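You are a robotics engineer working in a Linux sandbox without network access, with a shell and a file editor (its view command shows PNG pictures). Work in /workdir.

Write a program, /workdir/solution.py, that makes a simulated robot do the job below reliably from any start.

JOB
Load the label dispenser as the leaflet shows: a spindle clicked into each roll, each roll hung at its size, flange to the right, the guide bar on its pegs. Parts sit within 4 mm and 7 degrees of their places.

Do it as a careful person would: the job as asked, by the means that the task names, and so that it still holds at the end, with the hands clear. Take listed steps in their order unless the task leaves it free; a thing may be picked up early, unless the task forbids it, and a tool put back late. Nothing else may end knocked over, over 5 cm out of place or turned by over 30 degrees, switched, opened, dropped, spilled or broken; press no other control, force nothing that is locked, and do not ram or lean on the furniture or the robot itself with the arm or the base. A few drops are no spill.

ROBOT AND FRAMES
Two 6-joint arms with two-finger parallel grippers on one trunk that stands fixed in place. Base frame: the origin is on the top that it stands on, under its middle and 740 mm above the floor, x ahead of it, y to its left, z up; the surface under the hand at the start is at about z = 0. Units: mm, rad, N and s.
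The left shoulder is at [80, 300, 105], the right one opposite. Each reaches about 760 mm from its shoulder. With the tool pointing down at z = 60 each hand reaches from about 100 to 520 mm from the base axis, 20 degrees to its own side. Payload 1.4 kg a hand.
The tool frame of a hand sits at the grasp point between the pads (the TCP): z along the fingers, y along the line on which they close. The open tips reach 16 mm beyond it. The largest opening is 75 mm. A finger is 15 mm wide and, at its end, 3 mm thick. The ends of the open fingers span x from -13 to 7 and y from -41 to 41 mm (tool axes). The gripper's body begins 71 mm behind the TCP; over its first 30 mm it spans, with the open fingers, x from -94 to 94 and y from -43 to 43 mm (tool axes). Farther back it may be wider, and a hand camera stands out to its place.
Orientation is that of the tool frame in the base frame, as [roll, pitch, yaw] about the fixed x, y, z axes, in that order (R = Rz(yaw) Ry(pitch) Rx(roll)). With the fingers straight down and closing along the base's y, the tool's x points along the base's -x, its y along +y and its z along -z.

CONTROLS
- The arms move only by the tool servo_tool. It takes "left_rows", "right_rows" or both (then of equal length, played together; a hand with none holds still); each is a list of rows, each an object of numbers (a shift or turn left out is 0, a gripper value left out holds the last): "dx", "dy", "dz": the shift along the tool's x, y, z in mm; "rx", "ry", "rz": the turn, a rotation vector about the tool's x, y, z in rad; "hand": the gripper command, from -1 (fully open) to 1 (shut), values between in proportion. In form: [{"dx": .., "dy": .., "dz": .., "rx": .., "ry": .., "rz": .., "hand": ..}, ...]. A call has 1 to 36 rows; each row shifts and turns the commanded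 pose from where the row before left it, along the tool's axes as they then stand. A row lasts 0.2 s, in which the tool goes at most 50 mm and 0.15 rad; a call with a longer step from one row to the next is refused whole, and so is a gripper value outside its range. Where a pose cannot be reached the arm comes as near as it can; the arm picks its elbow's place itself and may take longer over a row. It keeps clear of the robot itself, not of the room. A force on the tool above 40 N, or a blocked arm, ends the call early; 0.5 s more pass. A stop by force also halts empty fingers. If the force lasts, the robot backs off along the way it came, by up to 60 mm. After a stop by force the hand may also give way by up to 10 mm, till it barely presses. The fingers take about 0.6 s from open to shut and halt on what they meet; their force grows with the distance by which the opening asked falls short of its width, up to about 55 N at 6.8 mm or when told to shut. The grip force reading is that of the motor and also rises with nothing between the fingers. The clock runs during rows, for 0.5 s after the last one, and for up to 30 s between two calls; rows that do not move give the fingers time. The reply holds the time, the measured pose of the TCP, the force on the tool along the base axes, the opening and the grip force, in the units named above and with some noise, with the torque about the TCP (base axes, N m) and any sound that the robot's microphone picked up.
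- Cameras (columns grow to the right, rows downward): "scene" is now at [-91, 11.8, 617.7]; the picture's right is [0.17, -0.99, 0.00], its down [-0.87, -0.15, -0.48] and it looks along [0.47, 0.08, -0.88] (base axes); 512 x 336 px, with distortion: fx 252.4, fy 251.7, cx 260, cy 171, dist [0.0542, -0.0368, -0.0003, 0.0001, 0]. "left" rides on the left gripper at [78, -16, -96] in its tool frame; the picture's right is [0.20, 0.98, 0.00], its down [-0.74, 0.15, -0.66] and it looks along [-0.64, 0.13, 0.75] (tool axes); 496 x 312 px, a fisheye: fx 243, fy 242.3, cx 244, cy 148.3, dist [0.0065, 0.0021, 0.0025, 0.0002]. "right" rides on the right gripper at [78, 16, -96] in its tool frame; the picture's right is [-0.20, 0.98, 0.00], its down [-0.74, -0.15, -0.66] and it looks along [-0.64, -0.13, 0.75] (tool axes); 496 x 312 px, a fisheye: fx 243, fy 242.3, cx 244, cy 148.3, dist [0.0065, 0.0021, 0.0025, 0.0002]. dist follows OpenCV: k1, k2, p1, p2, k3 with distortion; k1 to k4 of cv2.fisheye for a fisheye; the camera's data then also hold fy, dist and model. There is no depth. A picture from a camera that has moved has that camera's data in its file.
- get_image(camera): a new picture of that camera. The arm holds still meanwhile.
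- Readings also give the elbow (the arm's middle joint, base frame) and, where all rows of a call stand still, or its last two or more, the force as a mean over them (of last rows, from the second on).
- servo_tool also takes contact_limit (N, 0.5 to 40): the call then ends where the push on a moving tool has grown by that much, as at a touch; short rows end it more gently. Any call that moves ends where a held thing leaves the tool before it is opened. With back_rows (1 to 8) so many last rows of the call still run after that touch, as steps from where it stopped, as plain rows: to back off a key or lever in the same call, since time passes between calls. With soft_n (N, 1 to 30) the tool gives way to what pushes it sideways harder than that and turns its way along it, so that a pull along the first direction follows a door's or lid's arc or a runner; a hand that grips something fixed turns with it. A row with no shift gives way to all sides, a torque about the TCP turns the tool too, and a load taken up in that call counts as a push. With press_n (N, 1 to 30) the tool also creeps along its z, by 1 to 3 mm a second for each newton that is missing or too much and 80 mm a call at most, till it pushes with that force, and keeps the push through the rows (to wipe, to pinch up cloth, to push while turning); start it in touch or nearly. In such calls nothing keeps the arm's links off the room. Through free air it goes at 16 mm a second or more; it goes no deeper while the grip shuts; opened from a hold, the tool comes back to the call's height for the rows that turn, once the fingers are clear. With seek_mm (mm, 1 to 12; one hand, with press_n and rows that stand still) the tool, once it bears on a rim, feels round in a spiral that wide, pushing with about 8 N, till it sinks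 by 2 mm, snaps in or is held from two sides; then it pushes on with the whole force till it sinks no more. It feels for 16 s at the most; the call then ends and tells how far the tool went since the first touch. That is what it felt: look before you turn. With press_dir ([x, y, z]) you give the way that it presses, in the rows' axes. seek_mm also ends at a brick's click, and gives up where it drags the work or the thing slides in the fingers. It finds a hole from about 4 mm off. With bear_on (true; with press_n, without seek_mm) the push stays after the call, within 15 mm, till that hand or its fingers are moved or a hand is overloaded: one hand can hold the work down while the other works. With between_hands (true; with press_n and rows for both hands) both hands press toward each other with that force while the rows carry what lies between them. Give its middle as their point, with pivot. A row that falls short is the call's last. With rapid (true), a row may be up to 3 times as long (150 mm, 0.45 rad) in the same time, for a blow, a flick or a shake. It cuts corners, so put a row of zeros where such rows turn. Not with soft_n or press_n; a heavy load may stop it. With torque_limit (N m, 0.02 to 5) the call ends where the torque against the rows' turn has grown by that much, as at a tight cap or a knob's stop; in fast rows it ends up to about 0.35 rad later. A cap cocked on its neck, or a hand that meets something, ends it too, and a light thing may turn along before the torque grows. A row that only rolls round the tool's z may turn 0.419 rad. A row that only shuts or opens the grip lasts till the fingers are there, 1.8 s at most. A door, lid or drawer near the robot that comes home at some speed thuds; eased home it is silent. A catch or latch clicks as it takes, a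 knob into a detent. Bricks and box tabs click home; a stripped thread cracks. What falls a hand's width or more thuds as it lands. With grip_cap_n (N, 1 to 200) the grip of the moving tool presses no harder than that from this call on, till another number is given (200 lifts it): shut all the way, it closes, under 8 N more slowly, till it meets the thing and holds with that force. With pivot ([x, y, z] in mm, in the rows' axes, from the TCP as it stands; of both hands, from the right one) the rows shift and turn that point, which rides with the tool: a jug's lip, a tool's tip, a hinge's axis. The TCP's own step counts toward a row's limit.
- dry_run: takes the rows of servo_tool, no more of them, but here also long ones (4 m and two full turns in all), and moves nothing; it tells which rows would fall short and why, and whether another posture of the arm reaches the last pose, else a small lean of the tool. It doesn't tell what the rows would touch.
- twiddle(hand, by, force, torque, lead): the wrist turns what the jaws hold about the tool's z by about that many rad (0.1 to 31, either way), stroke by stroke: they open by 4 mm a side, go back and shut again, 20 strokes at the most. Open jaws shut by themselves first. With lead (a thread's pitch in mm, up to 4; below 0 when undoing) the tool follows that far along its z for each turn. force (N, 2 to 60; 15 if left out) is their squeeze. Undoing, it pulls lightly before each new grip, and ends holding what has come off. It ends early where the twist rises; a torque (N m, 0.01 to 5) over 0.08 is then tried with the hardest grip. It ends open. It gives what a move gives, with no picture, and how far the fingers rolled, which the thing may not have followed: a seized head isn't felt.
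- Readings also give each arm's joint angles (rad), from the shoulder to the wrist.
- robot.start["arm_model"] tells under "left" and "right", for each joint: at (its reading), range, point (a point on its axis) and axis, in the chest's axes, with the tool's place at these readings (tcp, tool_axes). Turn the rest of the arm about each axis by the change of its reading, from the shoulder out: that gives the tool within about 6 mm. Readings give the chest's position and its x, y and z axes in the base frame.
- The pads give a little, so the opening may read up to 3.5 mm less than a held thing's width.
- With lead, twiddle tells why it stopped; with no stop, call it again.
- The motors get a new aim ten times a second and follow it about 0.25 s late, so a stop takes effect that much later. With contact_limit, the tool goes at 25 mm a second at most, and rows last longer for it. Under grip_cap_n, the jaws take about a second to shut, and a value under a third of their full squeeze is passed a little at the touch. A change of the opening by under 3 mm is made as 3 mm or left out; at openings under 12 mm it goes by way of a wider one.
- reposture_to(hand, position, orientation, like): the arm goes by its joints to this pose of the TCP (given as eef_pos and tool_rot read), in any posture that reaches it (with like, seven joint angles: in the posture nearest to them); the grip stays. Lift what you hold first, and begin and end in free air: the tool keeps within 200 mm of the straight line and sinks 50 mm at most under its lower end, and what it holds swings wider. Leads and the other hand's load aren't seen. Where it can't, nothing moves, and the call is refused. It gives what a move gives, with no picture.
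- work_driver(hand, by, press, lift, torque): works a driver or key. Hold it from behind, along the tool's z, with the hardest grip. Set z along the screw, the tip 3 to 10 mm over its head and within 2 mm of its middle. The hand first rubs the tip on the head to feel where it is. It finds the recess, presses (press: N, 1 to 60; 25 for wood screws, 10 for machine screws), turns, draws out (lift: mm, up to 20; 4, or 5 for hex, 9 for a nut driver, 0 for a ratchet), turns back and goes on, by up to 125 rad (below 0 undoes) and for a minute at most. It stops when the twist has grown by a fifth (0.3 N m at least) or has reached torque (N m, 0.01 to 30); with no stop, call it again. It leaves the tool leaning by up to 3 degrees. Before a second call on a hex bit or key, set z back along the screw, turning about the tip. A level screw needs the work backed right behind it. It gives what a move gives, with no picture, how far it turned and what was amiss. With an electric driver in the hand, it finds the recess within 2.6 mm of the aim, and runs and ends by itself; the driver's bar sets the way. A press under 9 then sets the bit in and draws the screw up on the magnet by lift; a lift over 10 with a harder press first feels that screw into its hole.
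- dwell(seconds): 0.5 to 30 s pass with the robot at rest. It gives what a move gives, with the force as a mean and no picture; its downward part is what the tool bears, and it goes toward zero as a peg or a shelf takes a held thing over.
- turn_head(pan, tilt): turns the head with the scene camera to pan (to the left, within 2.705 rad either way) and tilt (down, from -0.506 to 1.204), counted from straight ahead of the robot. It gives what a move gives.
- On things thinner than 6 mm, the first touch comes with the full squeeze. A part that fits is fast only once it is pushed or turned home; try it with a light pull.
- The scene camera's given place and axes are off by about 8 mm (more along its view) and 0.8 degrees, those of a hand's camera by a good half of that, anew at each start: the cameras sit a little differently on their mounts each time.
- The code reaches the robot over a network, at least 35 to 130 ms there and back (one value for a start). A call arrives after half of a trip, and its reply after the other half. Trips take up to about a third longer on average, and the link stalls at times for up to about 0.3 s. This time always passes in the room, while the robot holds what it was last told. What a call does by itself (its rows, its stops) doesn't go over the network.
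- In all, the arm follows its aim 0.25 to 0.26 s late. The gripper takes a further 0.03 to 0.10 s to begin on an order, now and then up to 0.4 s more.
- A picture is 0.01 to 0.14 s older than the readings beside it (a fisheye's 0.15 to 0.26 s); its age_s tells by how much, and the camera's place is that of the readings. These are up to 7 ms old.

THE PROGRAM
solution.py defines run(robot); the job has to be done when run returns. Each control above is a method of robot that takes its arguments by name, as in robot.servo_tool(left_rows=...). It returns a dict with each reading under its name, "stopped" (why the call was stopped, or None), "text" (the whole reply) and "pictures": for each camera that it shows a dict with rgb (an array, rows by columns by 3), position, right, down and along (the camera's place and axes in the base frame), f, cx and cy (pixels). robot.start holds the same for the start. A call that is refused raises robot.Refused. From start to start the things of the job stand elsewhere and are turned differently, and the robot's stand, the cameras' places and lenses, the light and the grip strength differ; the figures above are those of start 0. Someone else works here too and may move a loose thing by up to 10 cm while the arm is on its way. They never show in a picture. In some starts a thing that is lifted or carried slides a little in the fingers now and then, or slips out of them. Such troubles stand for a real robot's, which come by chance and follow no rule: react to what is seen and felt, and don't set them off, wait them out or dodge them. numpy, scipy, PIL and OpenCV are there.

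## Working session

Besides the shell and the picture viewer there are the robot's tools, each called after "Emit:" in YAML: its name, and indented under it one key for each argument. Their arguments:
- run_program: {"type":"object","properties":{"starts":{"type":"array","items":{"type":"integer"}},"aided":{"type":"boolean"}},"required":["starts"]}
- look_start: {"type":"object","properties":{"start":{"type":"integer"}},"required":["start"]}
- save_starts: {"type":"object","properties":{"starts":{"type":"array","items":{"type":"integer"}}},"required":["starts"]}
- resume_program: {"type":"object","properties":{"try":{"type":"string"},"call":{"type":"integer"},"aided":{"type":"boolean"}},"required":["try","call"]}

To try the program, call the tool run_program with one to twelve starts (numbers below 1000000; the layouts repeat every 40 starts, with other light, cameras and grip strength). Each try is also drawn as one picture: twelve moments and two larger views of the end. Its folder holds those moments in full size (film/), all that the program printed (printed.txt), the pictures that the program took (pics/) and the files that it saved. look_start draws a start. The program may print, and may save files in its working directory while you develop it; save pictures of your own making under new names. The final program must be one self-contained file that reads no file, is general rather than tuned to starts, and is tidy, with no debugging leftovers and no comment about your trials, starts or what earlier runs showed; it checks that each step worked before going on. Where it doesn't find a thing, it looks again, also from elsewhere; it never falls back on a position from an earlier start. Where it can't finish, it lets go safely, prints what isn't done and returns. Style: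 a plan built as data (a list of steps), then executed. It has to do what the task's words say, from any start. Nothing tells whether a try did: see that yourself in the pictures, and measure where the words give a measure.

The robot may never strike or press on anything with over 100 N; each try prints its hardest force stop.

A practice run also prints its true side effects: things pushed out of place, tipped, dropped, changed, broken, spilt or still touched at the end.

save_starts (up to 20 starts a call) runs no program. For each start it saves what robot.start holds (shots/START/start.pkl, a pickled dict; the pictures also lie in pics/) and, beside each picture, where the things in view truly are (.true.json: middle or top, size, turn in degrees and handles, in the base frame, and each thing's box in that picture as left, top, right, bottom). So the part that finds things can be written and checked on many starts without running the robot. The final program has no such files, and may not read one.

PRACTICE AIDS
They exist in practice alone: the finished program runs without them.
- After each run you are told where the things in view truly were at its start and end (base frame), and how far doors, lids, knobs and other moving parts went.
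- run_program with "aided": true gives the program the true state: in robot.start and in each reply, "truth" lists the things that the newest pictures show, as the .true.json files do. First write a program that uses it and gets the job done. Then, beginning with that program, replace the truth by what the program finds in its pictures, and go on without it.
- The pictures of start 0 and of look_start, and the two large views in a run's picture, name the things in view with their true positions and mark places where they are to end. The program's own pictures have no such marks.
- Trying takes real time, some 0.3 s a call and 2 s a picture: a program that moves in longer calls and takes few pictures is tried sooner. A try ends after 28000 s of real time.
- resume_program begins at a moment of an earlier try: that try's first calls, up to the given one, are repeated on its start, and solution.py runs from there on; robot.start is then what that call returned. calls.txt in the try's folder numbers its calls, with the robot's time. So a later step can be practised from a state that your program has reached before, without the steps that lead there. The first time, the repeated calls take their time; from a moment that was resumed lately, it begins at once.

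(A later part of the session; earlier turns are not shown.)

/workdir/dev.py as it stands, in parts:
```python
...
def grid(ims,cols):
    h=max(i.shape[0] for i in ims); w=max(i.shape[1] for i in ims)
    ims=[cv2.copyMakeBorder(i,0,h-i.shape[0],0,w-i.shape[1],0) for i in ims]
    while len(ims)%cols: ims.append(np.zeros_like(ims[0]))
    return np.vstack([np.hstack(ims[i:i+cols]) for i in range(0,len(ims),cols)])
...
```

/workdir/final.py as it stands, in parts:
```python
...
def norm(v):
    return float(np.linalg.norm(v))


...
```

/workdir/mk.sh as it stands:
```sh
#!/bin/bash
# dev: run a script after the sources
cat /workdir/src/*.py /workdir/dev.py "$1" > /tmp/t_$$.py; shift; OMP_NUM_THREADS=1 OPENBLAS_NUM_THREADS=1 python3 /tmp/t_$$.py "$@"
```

Emit:
run_program:
  starts: [300,301,302,303,304,305,306,307,308,309,310,311]

```text
start 300: the program ran to its end; ended at 993 s after 636 calls; force stops 0; side effects: none; picture: runs/053_start300/film.png
truly, at the start (base frame, mm): dispenser base middle [286.0, 40.0, 32.0], turned -85.0 degrees; label roll middle [327.0, 296.0, 28.0], turned 77.0 degrees; label roll middle [407.0, 123.0, 10.0], turned -12.0 degrees; label roll middle [160.0, 308.0, 24.0], turned -8.0 degrees; guide bar middle [175.0, 50.0, 6.0], turned -96.0 degrees; roll spindle middle [229.0, -252.0, 15.0], turned 180.0 degrees; roll spindle middle [258.0, -148.0, 28.0], turned 91.0 degrees; roll spindle middle [348.0, -207.0, 15.0], turned 77.0 degrees; cone holder middle [400.0, -322.0, 21.0], turned -90.0 degrees; cone holder middle [315.0, -322.0, 21.0], turned -90.0 degrees; cone dish middle [399.0, -405.0, 6.0], turned -90.0 degrees; cone dish middle [307.0, -405.0, 6.0], turned -90.0 degrees; loading block middle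 [248.0, 284.0, 9.0], turned -78.0 degrees; cone holder middle [230.0, -322.0, 21.0], turned -90.0 degrees; spindle block middle [258.0, -148.0, 9.0], turned -89.0 degrees; cone dish middle [215.0, -405.0, 6.0], turned -90.0 degrees
truly, at the end (base frame, mm): dispenser base middle [286.0, 40.0, 32.0], turned -85.0 degrees; label roll middle [292.0, 114.0, 52.0], turned -175.0 degrees; label roll middle [299.0, 42.0, 52.0], turned -175.0 degrees; label roll middle [305.0, -29.0, 52.0], turned -175.0 degrees; guide bar middle [259.0, 38.0, 21.0], turned -85.0 degrees; roll spindle middle [305.0, -31.0, 52.0], turned 5.0 degrees; roll spindle middle [292.0, 112.0, 52.0], turned -175.0 degrees; roll spindle middle [300.0, 40.0, 52.0], turned 5.0 degrees
The dispenser is loaded.

start 301: the program ran to its end; ended at 936 s after 551 calls; force stops 0; side effects: none; picture: runs/053_start301/film.png
truly, at the start (base frame, mm): dispenser base middle [312.0, 43.0, 32.0], turned -125.0 degrees; label roll middle [238.0, 288.0, 28.0], turned -101.0 degrees; label roll middle [316.0, 273.0, 28.0], turned -51.0 degrees; label roll middle [159.0, 302.0, 28.0], turned -1.0 degrees; guide bar middle [142.0, 93.0, 6.0], turned -82.0 degrees; roll spindle middle [130.0, -210.0, 15.0], turned -159.0 degrees; roll spindle middle [235.0, -229.0, 15.0], turned -133.0 degrees; roll spindle middle [368.0, -257.0, 15.0], turned 174.0 degrees; cone holder middle [400.0, -322.0, 21.0], turned -90.0 degrees; cone holder middle [315.0, -322.0, 21.0], turned -90.0 degrees; cone dish middle [399.0, -405.0, 6.0], turned -90.0 degrees; cone dish middle [307.0, -405.0, 6.0], turned -90.0 degrees; loading block middle [238.0, 288.0, 9.0], turned -101.0 degrees; cone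 holder middle [230.0, -322.0, 21.0], turned -90.0 degrees; spindle block middle [310.0, -150.0, 9.0], turned -90.0 degrees; cone dish middle [215.0, -405.0, 6.0], turned -90.0 degrees
truly, at the end (base frame, mm): dispenser base middle [287.0, 27.0, 32.0], turned -125.0 degrees; label roll middle [339.0, 79.0, 52.0], turned -35.0 degrees; label roll middle [297.0, 21.0, 52.0], turned -35.0 degrees; label roll middle [256.0, -38.0, 52.0], turned -35.0 degrees; guide bar middle [264.0, 42.0, 21.0], turned 55.0 degrees; roll spindle middle [338.0, 78.0, 52.0], turned -35.0 degrees; roll spindle middle [296.0, 19.0, 52.0], turned -35.0 degrees; roll spindle middle [255.0, -39.0, 52.0], turned 145.0 degrees
The dispenser is loaded.

start 302: the program ran to its end; ended at 872 s after 535 calls; force stops 0; side effects: none; picture: runs/053_start302/film.png
truly, at the start (base frame, mm): dispenser base middle [295.0, 47.0, 32.0], turned -92.0 degrees; label roll middle [312.0, 222.0, 24.0], turned 178.0 degrees; label roll middle [416.0, 203.0, 20.0], turned 20.0 degrees; label roll middle [223.0, 270.0, 28.0], turned 6.0 degrees; guide bar middle [122.0, 13.0, 6.0], turned 100.0 degrees; roll spindle middle [246.0, -152.0, 28.0], turned 91.0 degrees; roll spindle middle [412.0, -238.0, 15.0], turned -103.0 degrees; roll spindle middle [418.0, -79.0, 15.0], turned -132.0 degrees; cone holder middle [400.0, -322.0, 21.0], turned -90.0 degrees; cone holder middle [315.0, -322.0, 21.0], turned -90.0 degrees; loading block middle [303.0, 265.0, 9.0], turned -94.0 degrees; cone dish middle [399.0, -405.0, 6.0], turned -90.0 degrees; cone dish middle [307.0, -405.0, 6.0], turned -90.0 degrees; spindle block middle [326.0, -151.0, 9.0], turned -89.0 degrees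; cone holder middle [230.0, -322.0, 21.0], turned -90.0 degrees; cone dish middle [215.0, -405.0, 6.0], turned -90.0 degrees
truly, at the end (base frame, mm): dispenser base middle [295.0, 47.0, 32.0], turned -92.0 degrees; label roll middle [310.0, 118.0, 52.0], turned -2.0 degrees; label roll middle [308.0, 48.0, 52.0], turned -2.0 degrees; label roll middle [305.0, -24.0, 52.0], turned 178.0 degrees; guide bar middle [268.0, 48.0, 21.0], turned -92.0 degrees; roll spindle middle [307.0, 47.0, 52.0], turned -2.0 degrees; roll spindle middle [305.0, -26.0, 52.0], turned -2.0 degrees; roll spindle middle [310.0, 116.0, 52.0], turned 178.0 degrees
The dispenser is loaded.

start 303: the program ran to its end; ended at 1011 s after 631 calls; force stops 0; side effects: none; picture: runs/053_start303/film.png
truly, at the start (base frame, mm): dispenser base middle [285.0, 68.0, 32.0], turned -95.0 degrees; label roll middle [319.0, 301.0, 28.0], turned -115.0 degrees; label roll middle [440.0, 276.0, 23.0], turned 140.0 degrees; label roll middle [253.0, 356.0, 28.0], turned 173.0 degrees; guide bar middle [146.0, 45.0, 6.0], turned -85.0 degrees; roll spindle middle [231.0, -122.0, 28.0], turned 89.0 degrees; roll spindle middle [274.0, -249.0, 15.0], turned -54.0 degrees; roll spindle middle [346.0, -236.0, 15.0], turned -125.0 degrees; cone holder middle [400.0, -322.0, 21.0], turned -90.0 degrees; cone holder middle [315.0, -322.0, 21.0], turned -90.0 degrees; loading block middle [319.0, 301.0, 9.0], turned -115.0 degrees; cone dish middle [399.0, -405.0, 6.0], turned -90.0 degrees; cone dish middle [307.0, -405.0, 6.0], turned -90.0 degrees; cone holder middle [230.0, -322.0, 21.0], turned -90.0 degrees; spindle block middle [311.0, -124.0, 9.0], turned -91.0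 degrees; cone dish middle [215.0, -405.0, 6.0], turned -90.0 degrees
truly, at the end (base frame, mm): dispenser base middle [284.0, 68.0, 32.0], turned -95.0 degrees; label roll middle [304.0, 140.0, 52.0], turned -5.0 degrees; label roll middle [297.0, 68.0, 52.0], turned -5.0 degrees; label roll middle [291.0, -2.0, 52.0], turned -6.0 degrees; guide bar middle [257.0, 70.0, 21.0], turned 85.0 degrees; roll spindle middle [304.0, 138.0, 52.0], turned 175.0 degrees; roll spindle middle [291.0, -4.0, 52.0], turned -6.0 degrees; roll spindle middle [296.0, 67.0, 52.0], turned -5.0 degrees
The dispenser is loaded.

start 304: the program ran to its end; ended at 930 s after 556 calls; force stops 0; side effects: none; picture: runs/053_start304/film.png
truly, at the start (base frame, mm): dispenser base middle [278.0, 69.0, 32.0], turned -90.0 degrees; label roll middle [289.0, 338.0, 23.0], turned -92.0 degrees; label roll middle [390.0, 223.0, 10.0], turned 56.0 degrees; label roll middle [217.0, 295.0, 28.0], turned 10.0 degrees; guide bar middle [139.0, 119.0, 6.0], turned 85.0 degrees; roll spindle middle [196.0, -142.0, 28.0], turned 91.0 degrees; roll spindle middle [205.0, -208.0, 15.0], turned -24.0 degrees; roll spindle middle [275.0, -241.0, 15.0], turned -79.0 degrees; cone holder middle [400.0, -322.0, 21.0], turned -90.0 degrees; cone holder middle [315.0, -322.0, 21.0], turned -90.0 degrees; loading block middle [297.0, 294.0, 9.0], turned -90.0 degrees; cone dish middle [399.0, -405.0, 6.0], turned -90.0 degrees; cone dish middle [307.0, -405.0, 6.0], turned -90.0 degrees; cone holder middle [230.0, -322.0, 21.0], turned -90.0 degrees; spindle block middle [276.0, -141.0, 9.0], turned -89.0 degrees; cone dish middle [215.0, -405.0, 6.0], turned -90.0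 degrees
truly, at the end (base frame, mm): dispenser base middle [278.0, 69.0, 32.0], turned -90.0 degrees; label roll middle [290.0, 143.0, 52.0], turned -179.0 degrees; label roll middle [290.0, 72.0, 52.0], turned 1.0 degrees; label roll middle [290.0, 0.0, 52.0], turned -180.0 degrees; guide bar middle [250.0, 69.0, 21.0], turned 90.0 degrees; roll spindle middle [290.0, 141.0, 52.0], turned 1.0 degrees; roll spindle middle [290.0, 71.0, 52.0], turned 1.0 degrees; roll spindle middle [290.0, -2.0, 52.0], turned 0.0 degrees
The dispenser is loaded.

start 305: the program ran to its end; ended at 918 s after 547 calls; force stops 0; side effects: none; picture: runs/053_start305/film.png
truly, at the start (base frame, mm): dispenser base middle [272.0, 62.0, 32.0], turned -89.0 degrees; label roll middle [305.0, 253.0, 28.0], turned -83.0 degrees; label roll middle [371.0, 323.0, 10.0], turned -175.0 degrees; label roll middle [204.0, 266.0, 28.0], turned 145.0 degrees; guide bar middle [174.0, 62.0, 6.0], turned -93.0 degrees; roll spindle middle [371.0, -219.0, 15.0], turned 53.0 degrees; roll spindle middle [286.0, -111.0, 28.0], turned 89.0 degrees; roll spindle middle [398.0, -26.0, 15.0], turned 22.0 degrees; cone holder middle [400.0, -322.0, 21.0], turned -90.0 degrees; cone holder middle [315.0, -322.0, 21.0], turned -90.0 degrees; loading block middle [305.0, 253.0, 9.0], turned -83.0 degrees; cone dish middle [399.0, -405.0, 6.0], turned -90.0 degrees; cone dish middle [307.0, -405.0, 6.0], turned -90.0 degrees; cone holder middle [230.0, -322.0, 21.0], turned -90.0 degrees; spindle block middle [286.0, -111.0, 9.0], turned -91.0 degrees; cone dish middle [215.0, -405.0, 6.0], turned -90.0 degrees
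truly, at the end (base frame, mm): dispenser base middle [272.0, 62.0, 32.0], turned -89.0 degrees; label roll middle [283.0, 137.0, 52.0], turned 1.0 degrees; label roll middle [285.0, 65.0, 52.0], turned -179.0 degrees; label roll middle [285.0, -8.0, 52.0], turned 1.0 degrees; guide bar middle [244.0, 62.0, 21.0], turned -89.0 degrees; roll spindle middle [286.0, -9.0, 52.0], turned -179.0 degrees; roll spindle middle [285.0, 64.0, 52.0], turned 1.0 degrees; roll spindle middle [283.0, 135.0, 52.0], turned -179.0 degrees
The dispenser is loaded.

start 306: the program ran to its end; ended at 914 s after 592 calls; force stops 0; side effects: none; picture: runs/053_start306/film.png
truly, at the start (base frame, mm): dispenser base middle [318.0, -24.0, 32.0], turned -87.0 degrees; label roll middle [337.0, 239.0, 10.0], turned 61.0 degrees; label roll middle [444.0, 235.0, 10.0], turned 20.0 degrees; label roll middle [250.0, 236.0, 10.0], turned -121.0 degrees; guide bar middle [142.0, 35.0, 6.0], turned 84.0 degrees; roll spindle middle [166.0, -205.0, 28.0], turned 67.0 degrees; roll spindle middle [240.0, -237.0, 28.0], turned 67.0 degrees; roll spindle middle [313.0, -268.0, 28.0], turned 67.0 degrees; cone holder middle [400.0, -422.0, 21.0], turned -90.0 degrees; cone holder middle [315.0, -422.0, 21.0], turned -90.0 degrees; loading block middle [310.0, 155.0, 9.0], turned -90.0 degrees; spindle block middle [240.0, -237.0, 9.0], turned -113.0 degrees; cone holder middle [230.0, -422.0, 21.0], turned -90.0 degrees; cone dish middle [399.0, -505.0, 6.0], turned -90.0 degrees; cone dish middle [307.0, -505.0, 6.0], turned -90.0 degrees; label dispenser leaflet middle [560.0, -48.0, 133.0], turned -92.0 degrees
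truly, at the end (base frame, mm): dispenser base middle [318.0, -24.0, 32.0], turned -87.0 degrees; label roll middle [327.0, 50.0, 52.0], turned 3.0 degrees; label roll middle [331.0, -21.0, 52.0], turned -177.0 degrees; label roll middle [334.0, -95.0, 52.0], turned -177.0 degrees; guide bar middle [291.0, -26.0, 21.0], turned 93.0 degrees; roll spindle middle [327.0, 49.0, 52.0], turned -177.0 degrees; roll spindle middle [331.0, -22.0, 52.0], turned -177.0 degrees; roll spindle middle [334.0, -97.0, 52.0], turned 3.0 degrees
The dispenser is loaded.

start 307: the program ran to its end; ended at 884 s after 546 calls; force stops 0; side effects: none; picture: runs/053_start307/film.png
truly, at the start (base frame, mm): dispenser base middle [324.0, -52.0, 32.0], turned -89.0 degrees; label roll middle [245.0, 127.0, 28.0], turned -88.0 degrees; label roll middle [370.0, 197.0, 10.0], turned -16.0 degrees; label roll middle [140.0, 184.0, 10.0], turned 177.0 degrees; guide bar middle [153.0, -49.0, 6.0], turned -99.0 degrees; roll spindle middle [169.0, -294.0, 28.0], turned 107.0 degrees; roll spindle middle [246.0, -271.0, 28.0], turned 107.0 degrees; roll spindle middle [438.0, -171.0, 15.0], turned 52.0 degrees; cone holder middle [400.0, -422.0, 21.0], turned -90.0 degrees; cone holder middle [315.0, -422.0, 21.0], turned -90.0 degrees; spindle block middle [246.0, -271.0, 9.0], turned -73.0 degrees; cone holder middle [230.0, -422.0, 21.0], turned -90.0 degrees; cone dish middle [399.0, -505.0, 6.0], turned -90.0 degrees; loading block middle [245.0, 127.0, 9.0], turned -88.0 degrees; cone dish middle [307.0, -505.0, 6.0], turned -90.0 degrees; label dispenser leaflet middle [574.0, -50.0, 133.0], turned -90.0 degrees
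truly, at the end (base frame, mm): dispenser base middle [324.0, -52.0, 32.0], turned -89.0 degrees; label roll middle [336.0, 22.0, 52.0], turned 1.0 degrees; label roll middle [336.0, -50.0, 52.0], turned -179.0 degrees; label roll middle [338.0, -121.0, 52.0], turned -179.0 degrees; guide bar middle [297.0, -53.0, 21.0], turned -89.0 degrees; roll spindle middle [338.0, -123.0, 52.0], turned 1.0 degrees; roll spindle middle [336.0, -52.0, 52.0], turned 1.0 degrees; roll spindle middle [336.0, 21.0, 52.0], turned 1.0 degrees
The dispenser is loaded.

start 308: the program ran to its end; ended at 921 s after 584 calls; force stops 0; side effects: none; picture: runs/053_start308/film.png
truly, at the start (base frame, mm): dispenser base middle [358.0, -40.0, 32.0], turned -68.0 degrees; label roll middle [236.0, 193.0, 28.0], turned -99.0 degrees; label roll middle [340.0, 181.0, 28.0], turned 149.0 degrees; label roll middle [198.0, 56.0, 10.0], turned -33.0 degrees; guide bar middle [102.0, -88.0, 6.0], turned 88.0 degrees; roll spindle middle [305.0, -324.0, 15.0], turned 70.0 degrees; roll spindle middle [296.0, -243.0, 28.0], turned 84.0 degrees; roll spindle middle [429.0, -329.0, 15.0], turned -176.0 degrees; spindle block middle [296.0, -243.0, 9.0], turned -96.0 degrees; cone holder middle [400.0, -422.0, 21.0], turned -90.0 degrees; cone holder middle [315.0, -422.0, 21.0], turned -90.0 degrees; loading block middle [236.0, 193.0, 9.0], turned -99.0 degrees; cone holder middle [230.0, -422.0, 21.0], turned -90.0 degrees; cone dish middle [399.0, -505.0, 6.0], turned -90.0 degrees; cone dish middle [307.0, -505.0, 6.0], turned -90.0 degrees; cone dish middle [215.0, -505.0, 6.0], turned -90.0 degrees
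truly, at the end (base frame, mm): dispenser base middle [358.0, -40.0, 32.0], turned -68.0 degrees; label roll middle [343.0, 34.0, 52.0], turned -158.0 degrees; label roll middle [368.0, -33.0, 52.0], turned 22.0 degrees; label roll middle [396.0, -101.0, 52.0], turned 22.0 degrees; guide bar middle [333.0, -50.0, 21.0], turned -69.0 degrees; roll spindle middle [369.0, -34.0, 52.0], turned -158.0 degrees; roll spindle middle [343.0, 32.0, 52.0], turned 22.0 degrees; roll spindle middle [397.0, -103.0, 52.0], turned -158.0 degrees
The dispenser is loaded.

start 309: the program ran to its end; ended at 918 s after 597 calls; force stops 0; side effects: none; picture: runs/053_start309/film.png
truly, at the start (base frame, mm): dispenser base middle [295.0, 23.0, 32.0], turned -87.0 degrees; label roll middle [225.0, 258.0, 28.0], turned 90.0 degrees; label roll middle [366.0, 273.0, 24.0], turned -5.0 degrees; label roll middle [248.0, 354.0, 10.0], turned 18.0 degrees; guide bar middle [153.0, 30.0, 6.0], turned -87.0 degrees; roll spindle middle [180.0, -199.0, 28.0], turned 104.0 degrees; roll spindle middle [257.0, -179.0, 28.0], turned 104.0 degrees; roll spindle middle [424.0, -117.0, 15.0], turned 59.0 degrees; cone holder middle [400.0, -322.0, 21.0], turned -90.0 degrees; cone holder middle [315.0, -322.0, 21.0], turned -90.0 degrees; cone dish middle [399.0, -405.0, 6.0], turned -90.0 degrees; cone dish middle [307.0, -405.0, 6.0], turned -90.0 degrees; loading block middle [244.0, 252.0, 9.0], turned -80.0 degrees; cone holder middle [230.0, -322.0, 21.0], turned -90.0 degrees; spindle block middle [257.0, -179.0, 9.0], turned -76.0 degrees; cone dish middle [215.0, -405.0, 6.0], turned -90.0 degrees
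truly, at the end (base frame, mm): dispenser base middle [295.0, 23.0, 32.0], turned -87.0 degrees; label roll middle [304.0, 98.0, 52.0], turned -177.0 degrees; label roll middle [308.0, 24.0, 52.0], turned -177.0 degrees; label roll middle [311.0, -46.0, 52.0], turned -177.0 degrees; guide bar middle [267.0, 22.0, 21.0], turned -87.0 degrees; roll spindle middle [311.0, -48.0, 52.0], turned 3.0 degrees; roll spindle middle [308.0, 23.0, 52.0], turned 3.0 degrees; roll spindle middle [304.0, 97.0, 52.0], turned 3.0 degrees
lay roll XL on the loading block: the blue roll is not between the fingers
The dispenser is loaded.

start 310: the program ran to its end; ended at 991 s after 613 calls; force stops 0; side effects: none; picture: runs/053_start310/film.png
truly, at the start (base frame, mm): dispenser base middle [283.0, 31.0, 32.0], turned -85.0 degrees; label roll middle [343.0, 205.0, 24.0], turned 87.0 degrees; label roll middle [404.0, 310.0, 19.0], turned -60.0 degrees; label roll middle [292.0, 352.0, 10.0], turned -61.0 degrees; guide bar middle [162.0, 30.0, 6.0], turned -84.0 degrees; roll spindle middle [99.0, -144.0, 28.0], turned 81.0 degrees; roll spindle middle [178.0, -156.0, 28.0], turned 81.0 degrees; roll spindle middle [404.0, -26.0, 15.0], turned 147.0 degrees; cone holder middle [400.0, -322.0, 21.0], turned -90.0 degrees; cone holder middle [315.0, -322.0, 21.0], turned -90.0 degrees; loading block middle [305.0, 247.0, 9.0], turned -89.0 degrees; cone dish middle [399.0, -405.0, 6.0], turned -90.0 degrees; cone dish middle [307.0, -405.0, 6.0], turned -90.0 degrees; cone holder middle [230.0, -322.0, 21.0], turned -90.0 degrees; cone dish middle [215.0, -405.0, 6.0], turned -90.0 degrees; thread stand leaflet middle [584.0, -500.0, 133.0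], turned -90.0 degrees
truly, at the end (base frame, mm): dispenser base middle [283.0, 31.0, 32.0], turned -85.0 degrees; label roll middle [289.0, 106.0, 52.0], turned -175.0 degrees; label roll middle [296.0, 34.0, 52.0], turned 5.0 degrees; label roll middle [302.0, -37.0, 52.0], turned -175.0 degrees; guide bar middle [255.0, 28.0, 21.0], turned -85.0 degrees; roll spindle middle [302.0, -38.0, 52.0], turned 5.0 degrees; roll spindle middle [296.0, 32.0, 52.0], turned 5.0 degrees; roll spindle middle [289.0, 105.0, 52.0], turned -175.0 degrees
The dispenser is loaded.

start 311: the program ran to its end; ended at 974 s after 611 calls; force stops 0; side effects: none; picture: runs/053_start311/film.png
truly, at the start (base frame, mm): dispenser base middle [284.0, -31.0, 32.0], turned -93.0 degrees; label roll middle [311.0, 246.0, 10.0], turned -77.0 degrees; label roll middle [454.0, 229.0, 10.0], turned 71.0 degrees; label roll middle [201.0, 206.0, 19.0], turned -62.0 degrees; guide bar middle [178.0, -67.0, 6.0], turned -91.0 degrees; roll spindle middle [174.0, -248.0, 28.0], turned 61.0 degrees; roll spindle middle [244.0, -288.0, 28.0], turned 61.0 degrees; roll spindle middle [420.0, -200.0, 15.0], turned 2.0 degrees; cone holder middle [400.0, -422.0, 21.0], turned -90.0 degrees; cone holder middle [315.0, -422.0, 21.0], turned -90.0 degrees; spindle block middle [244.0, -288.0, 9.0], turned -119.0 degrees; loading block middle [305.0, 150.0, 9.0], turned -88.0 degrees; cone holder middle [230.0, -422.0, 21.0], turned -90.0 degrees; cone dish middle [399.0, -505.0, 6.0], turned -90.0 degrees; cone dish middle [307.0, -505.0, 6.0], turned -90.0 degrees; label dispenser leaflet middle [581.0, -66.0, 133.0], turned -91.0 degrees
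truly, at the end (base frame, mm): dispenser base middle [284.0, -31.0, 32.0], turned -93.0 degrees; label roll middle [300.0, 42.0, 52.0], turned -3.0 degrees; label roll middle [296.0, -30.0, 52.0], turned 177.0 degrees; label roll middle [293.0, -104.0, 52.0], turned 176.0 degrees; guide bar middle [256.0, -30.0, 21.0], turned -93.0 degrees; roll spindle middle [296.0, -31.0, 52.0], turned 177.0 degrees; roll spindle middle [293.0, -105.0, 52.0], turned -4.0 degrees; roll spindle middle [300.0, 40.0, 52.0], turned 177.0 degrees
The dispenser is loaded.
```

```bash
cd /workdir && ls runs/053_start301 runs/053_start301/film && ls runs/053_start301/pics | head -60 | tr '\n' ' '; cat runs/053_start301/printed.txt; head -5 runs/053_start301/calls.txt | cut -c1-200
```

```text
runs/053_start301:
calls.txt
film
film.png
pics
printed.txt
solution.py

runs/053_start301/film:
00_0s.png
01_39s.png
02_84s.png
03_122s.png
04_178s.png
05_238s.png
06_314s.png
07_432s.png
08_600s.png
09_702s.png
10_824s.png
11_936s.png
000_left.json 000_left.png 000_right.json 000_right.png 000_scene.json 000_scene.png 006_scene.json 006_scene.png 008_scene.json 008_scene.png 012_left.json 012_left.png 016_left.json 016_left.png 021_left.json 021_left.png 025_left.json 025_left.png 029_left.json 029_left.png 033_left.json 033_left.png 037_left.json 037_left.png 041_scene.json 041_scene.png 045_left.json 045_left.png 049_left.json 049_left.png 054_left.json 054_left.png 058_left.json 058_left.png 062_left.json 062_left.png 067_left.json 067_left.png 070_left.json 070_left.png 074_scene.json 074_scene.png 078_right.json 078_right.png 082_right.json 082_right.png 087_right.json 087_right.png 092_right.json 092_right.png 096_right.json 096_right.png 099_right.json 099_right.png 103_right.json 103_right.png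 106_scene.json 106_scene.png 108_scene.json 108_scene.png The dispenser is loaded.
1 3.8 s servo_tool
2 7.7 s servo_tool
3 8.9 s turn_head
4 10.1 s dwell
5 10.2 s get_image
```

```bash
cd /workdir && cat > /tmp/m.py <<'EOF'
import numpy as np
# start: dispenser(x,y,yaw), rolls(x,y,yaw)*3, bar(x,y,yaw), spindles(x,y)*3 -- true end poses as reported
D={300:((286,40,-85),[(292,114,-175),(299,42,-175),(305,-29,-175)],(259,38,-85),[(305,-31),(292,112),(300,40)]),
301:((287,27,-125),[(339,79,-35),(297,21,-35),(256,-38,-35)],(264,42,55),[(338,78),(296,19),(255,-39)]),
302:((295,47,-92),[(310,118,-2),(308,48,-2),(305,-24,178)],(268,48,-92),[(307,47),(305,-26),(310,116)]),
303:((284,68,-95),[(304,140,-5),(297,68,-5),(291,-2,-6)],(257,70,85),[(304,138),(291,-4),(296,67)]),
304:((278,69,-90),[(290,143,-179),(290,72,1),(290,0,-180)],(250,69,90),[(290,141),(290,71),(290,-2)]),
305:((272,62,-89),[(283,137,1),(285,65,-179),(285,-8,1)],(244,62,-89),[(286,-9),(285,64),(283,135)]),
306:((318,-24,-87),[(327,50,3),(331,-21,-177),(334,-95,-177)],(291,-26,93),[(327,49),(331,-22),(334,-97)]),
307:((324,-52,-89),[(336,22,1),(336,-50,-179),(338,-121,-179)],(297,-53,-89),[(338,-123),(336,-52),(336,21)]),
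308:((358,-40,-68),[(343,34,-158),(368,-33,22),(396,-101,22)],(333,-50,-69),[(369,-34),(343,32),(397,-103)]),
309:((295,23,-87),[(304,98,-177),(308,24,-177),(311,-46,-177)],(267,22,-87),[(311,-48),(308,23),(304,97)]),
310:((283,31,-85),[(289,106,-175),(296,34,5),(302,-37,-175)],(255,28,-85),[(302,-38),(296,32),(289,105)]),
311:((284,-31,-93),[(300,42,-3),(296,-30,177),(293,-104,176)],(256,-30,-93),[(296,-31),(293,-105),(300,40)])}
for s,(d,rolls,bar,sp) in D.items():
    a=np.radians(d[2]); R=np.array([[np.cos(a),np.sin(a)],[-np.sin(a),np.cos(a)]])
    loc=lambda p:R@(np.array(p[:2])-d[:2])-(0,12.5)
    ang=lambda y,o:abs((y-d[2]-o+90)%180-90)
    r=np.array([loc(p)-((k-1)*72,0) for k,p in enumerate(rolls)])
    S=sorted((loc(p) for p in sp),key=lambda p:p[0]); S=np.array([p-((k-1)*72,0) for k,p in enumerate(S)])
    print(s,'roll along',r[:,0].round(1),'max',np.linalg.norm(r,axis=1).max().round(1),'| spindle max',np.linalg.norm(S,axis=1).max().round(1),'flange-side offset',(S-r)[:,0].round(1),'| bar',np.linalg.norm(loc(bar)-(0,-40)).round(1),'| deg',max([ang(p[2],90) for p in rolls]+[ang(bar[2],0)]))
EOF
python3 /tmp/m.py; cat > /tmp/a.py <<'EOF'
ims=[]
for s in range(300,312):
    fs=sorted(glob.glob(f'runs/053_start{s}/pics/*.png'))
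    im=cv2.imread(fs[-3]); im=cv2.resize(im[:250,48:448],None,fx=1,fy=1); cv2.putText(im,str(s),(4,20),0,.7,(0,255,255),2); ims.append(im)
cv2.imwrite('v/a.png',grid(ims,4))
ims=[]
for n in ('000','008','041','074'):
    im=cv2.imread(f'runs/053_start301/pics/{n}_scene.png'); cv2.putText(im,n,(4,20),0,.7,(0,255,255),2); ims.append(im)
cv2.imwrite('v/b.png',grid(ims,2))
EOF
./mk.sh /tmp/a.py
```

```text
300 roll along [-1.2 -0.9 -1.6] max 1.7 | spindle max 1.9 flange-side offset [2.  2.1 2. ] | bar 0.6 | deg 0
301 roll along [-0.4 -0.8 -1. ] max 1.2 | spindle max 1.5 flange-side offset [1.4 2.2 1.4] | bar 0.9 | deg 0
302 roll along [ 0.5 -1.5 -1.4] max 1.5 | spindle max 2.5 flange-side offset [2. 1. 2.] | bar 0.5 | deg 0
303 roll along [-1.5 -1.1 -2.9] max 2.9 | spindle max 1.4 flange-side offset [2.  1.1 2. ] | bar 0.6 | deg 1
304 roll along [-2. -3. -3.] max 3.0 | spindle max 2.1 flange-side offset [2. 1. 2.] | bar 0.5 | deg 1
305 roll along [-2.8 -2.8 -1.8] max 2.8 | spindle max 1.9 flange-side offset [2. 1. 1.] | bar 0.7 | deg 0
306 roll along [-1.4 -2.3 -0.3] max 2.4 | spindle max 1.8 flange-side offset [1. 1. 2.] | bar 0.7 | deg 0
307 roll along [-1.8 -1.8 -2.8] max 2.8 | spindle max 1.1 flange-side offset [1. 2. 2.] | bar 0.7 | deg 0
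308 roll along [-2.2 -2.7 -1.2] max 2.8 | spindle max 1.4 flange-side offset [1.9 1.3 2.2] | bar 0.6 | deg 1
309 roll along [-2.4 -0.3 -2.3] max 2.5 | spindle max 1.5 flange-side offset [1. 1. 2.] | bar 0.7 | deg 0
310 roll along [-2.2 -1.9 -2.6] max 2.7 | spindle max 1.7 flange-side offset [1. 2. 1.] | bar 0.9 | deg 0
311 roll along [-1.7 -1.6  0.4] max 1.8 | spindle max 1.5 flange-side offset [2. 1. 1.] | bar 0.7 | deg 1
```

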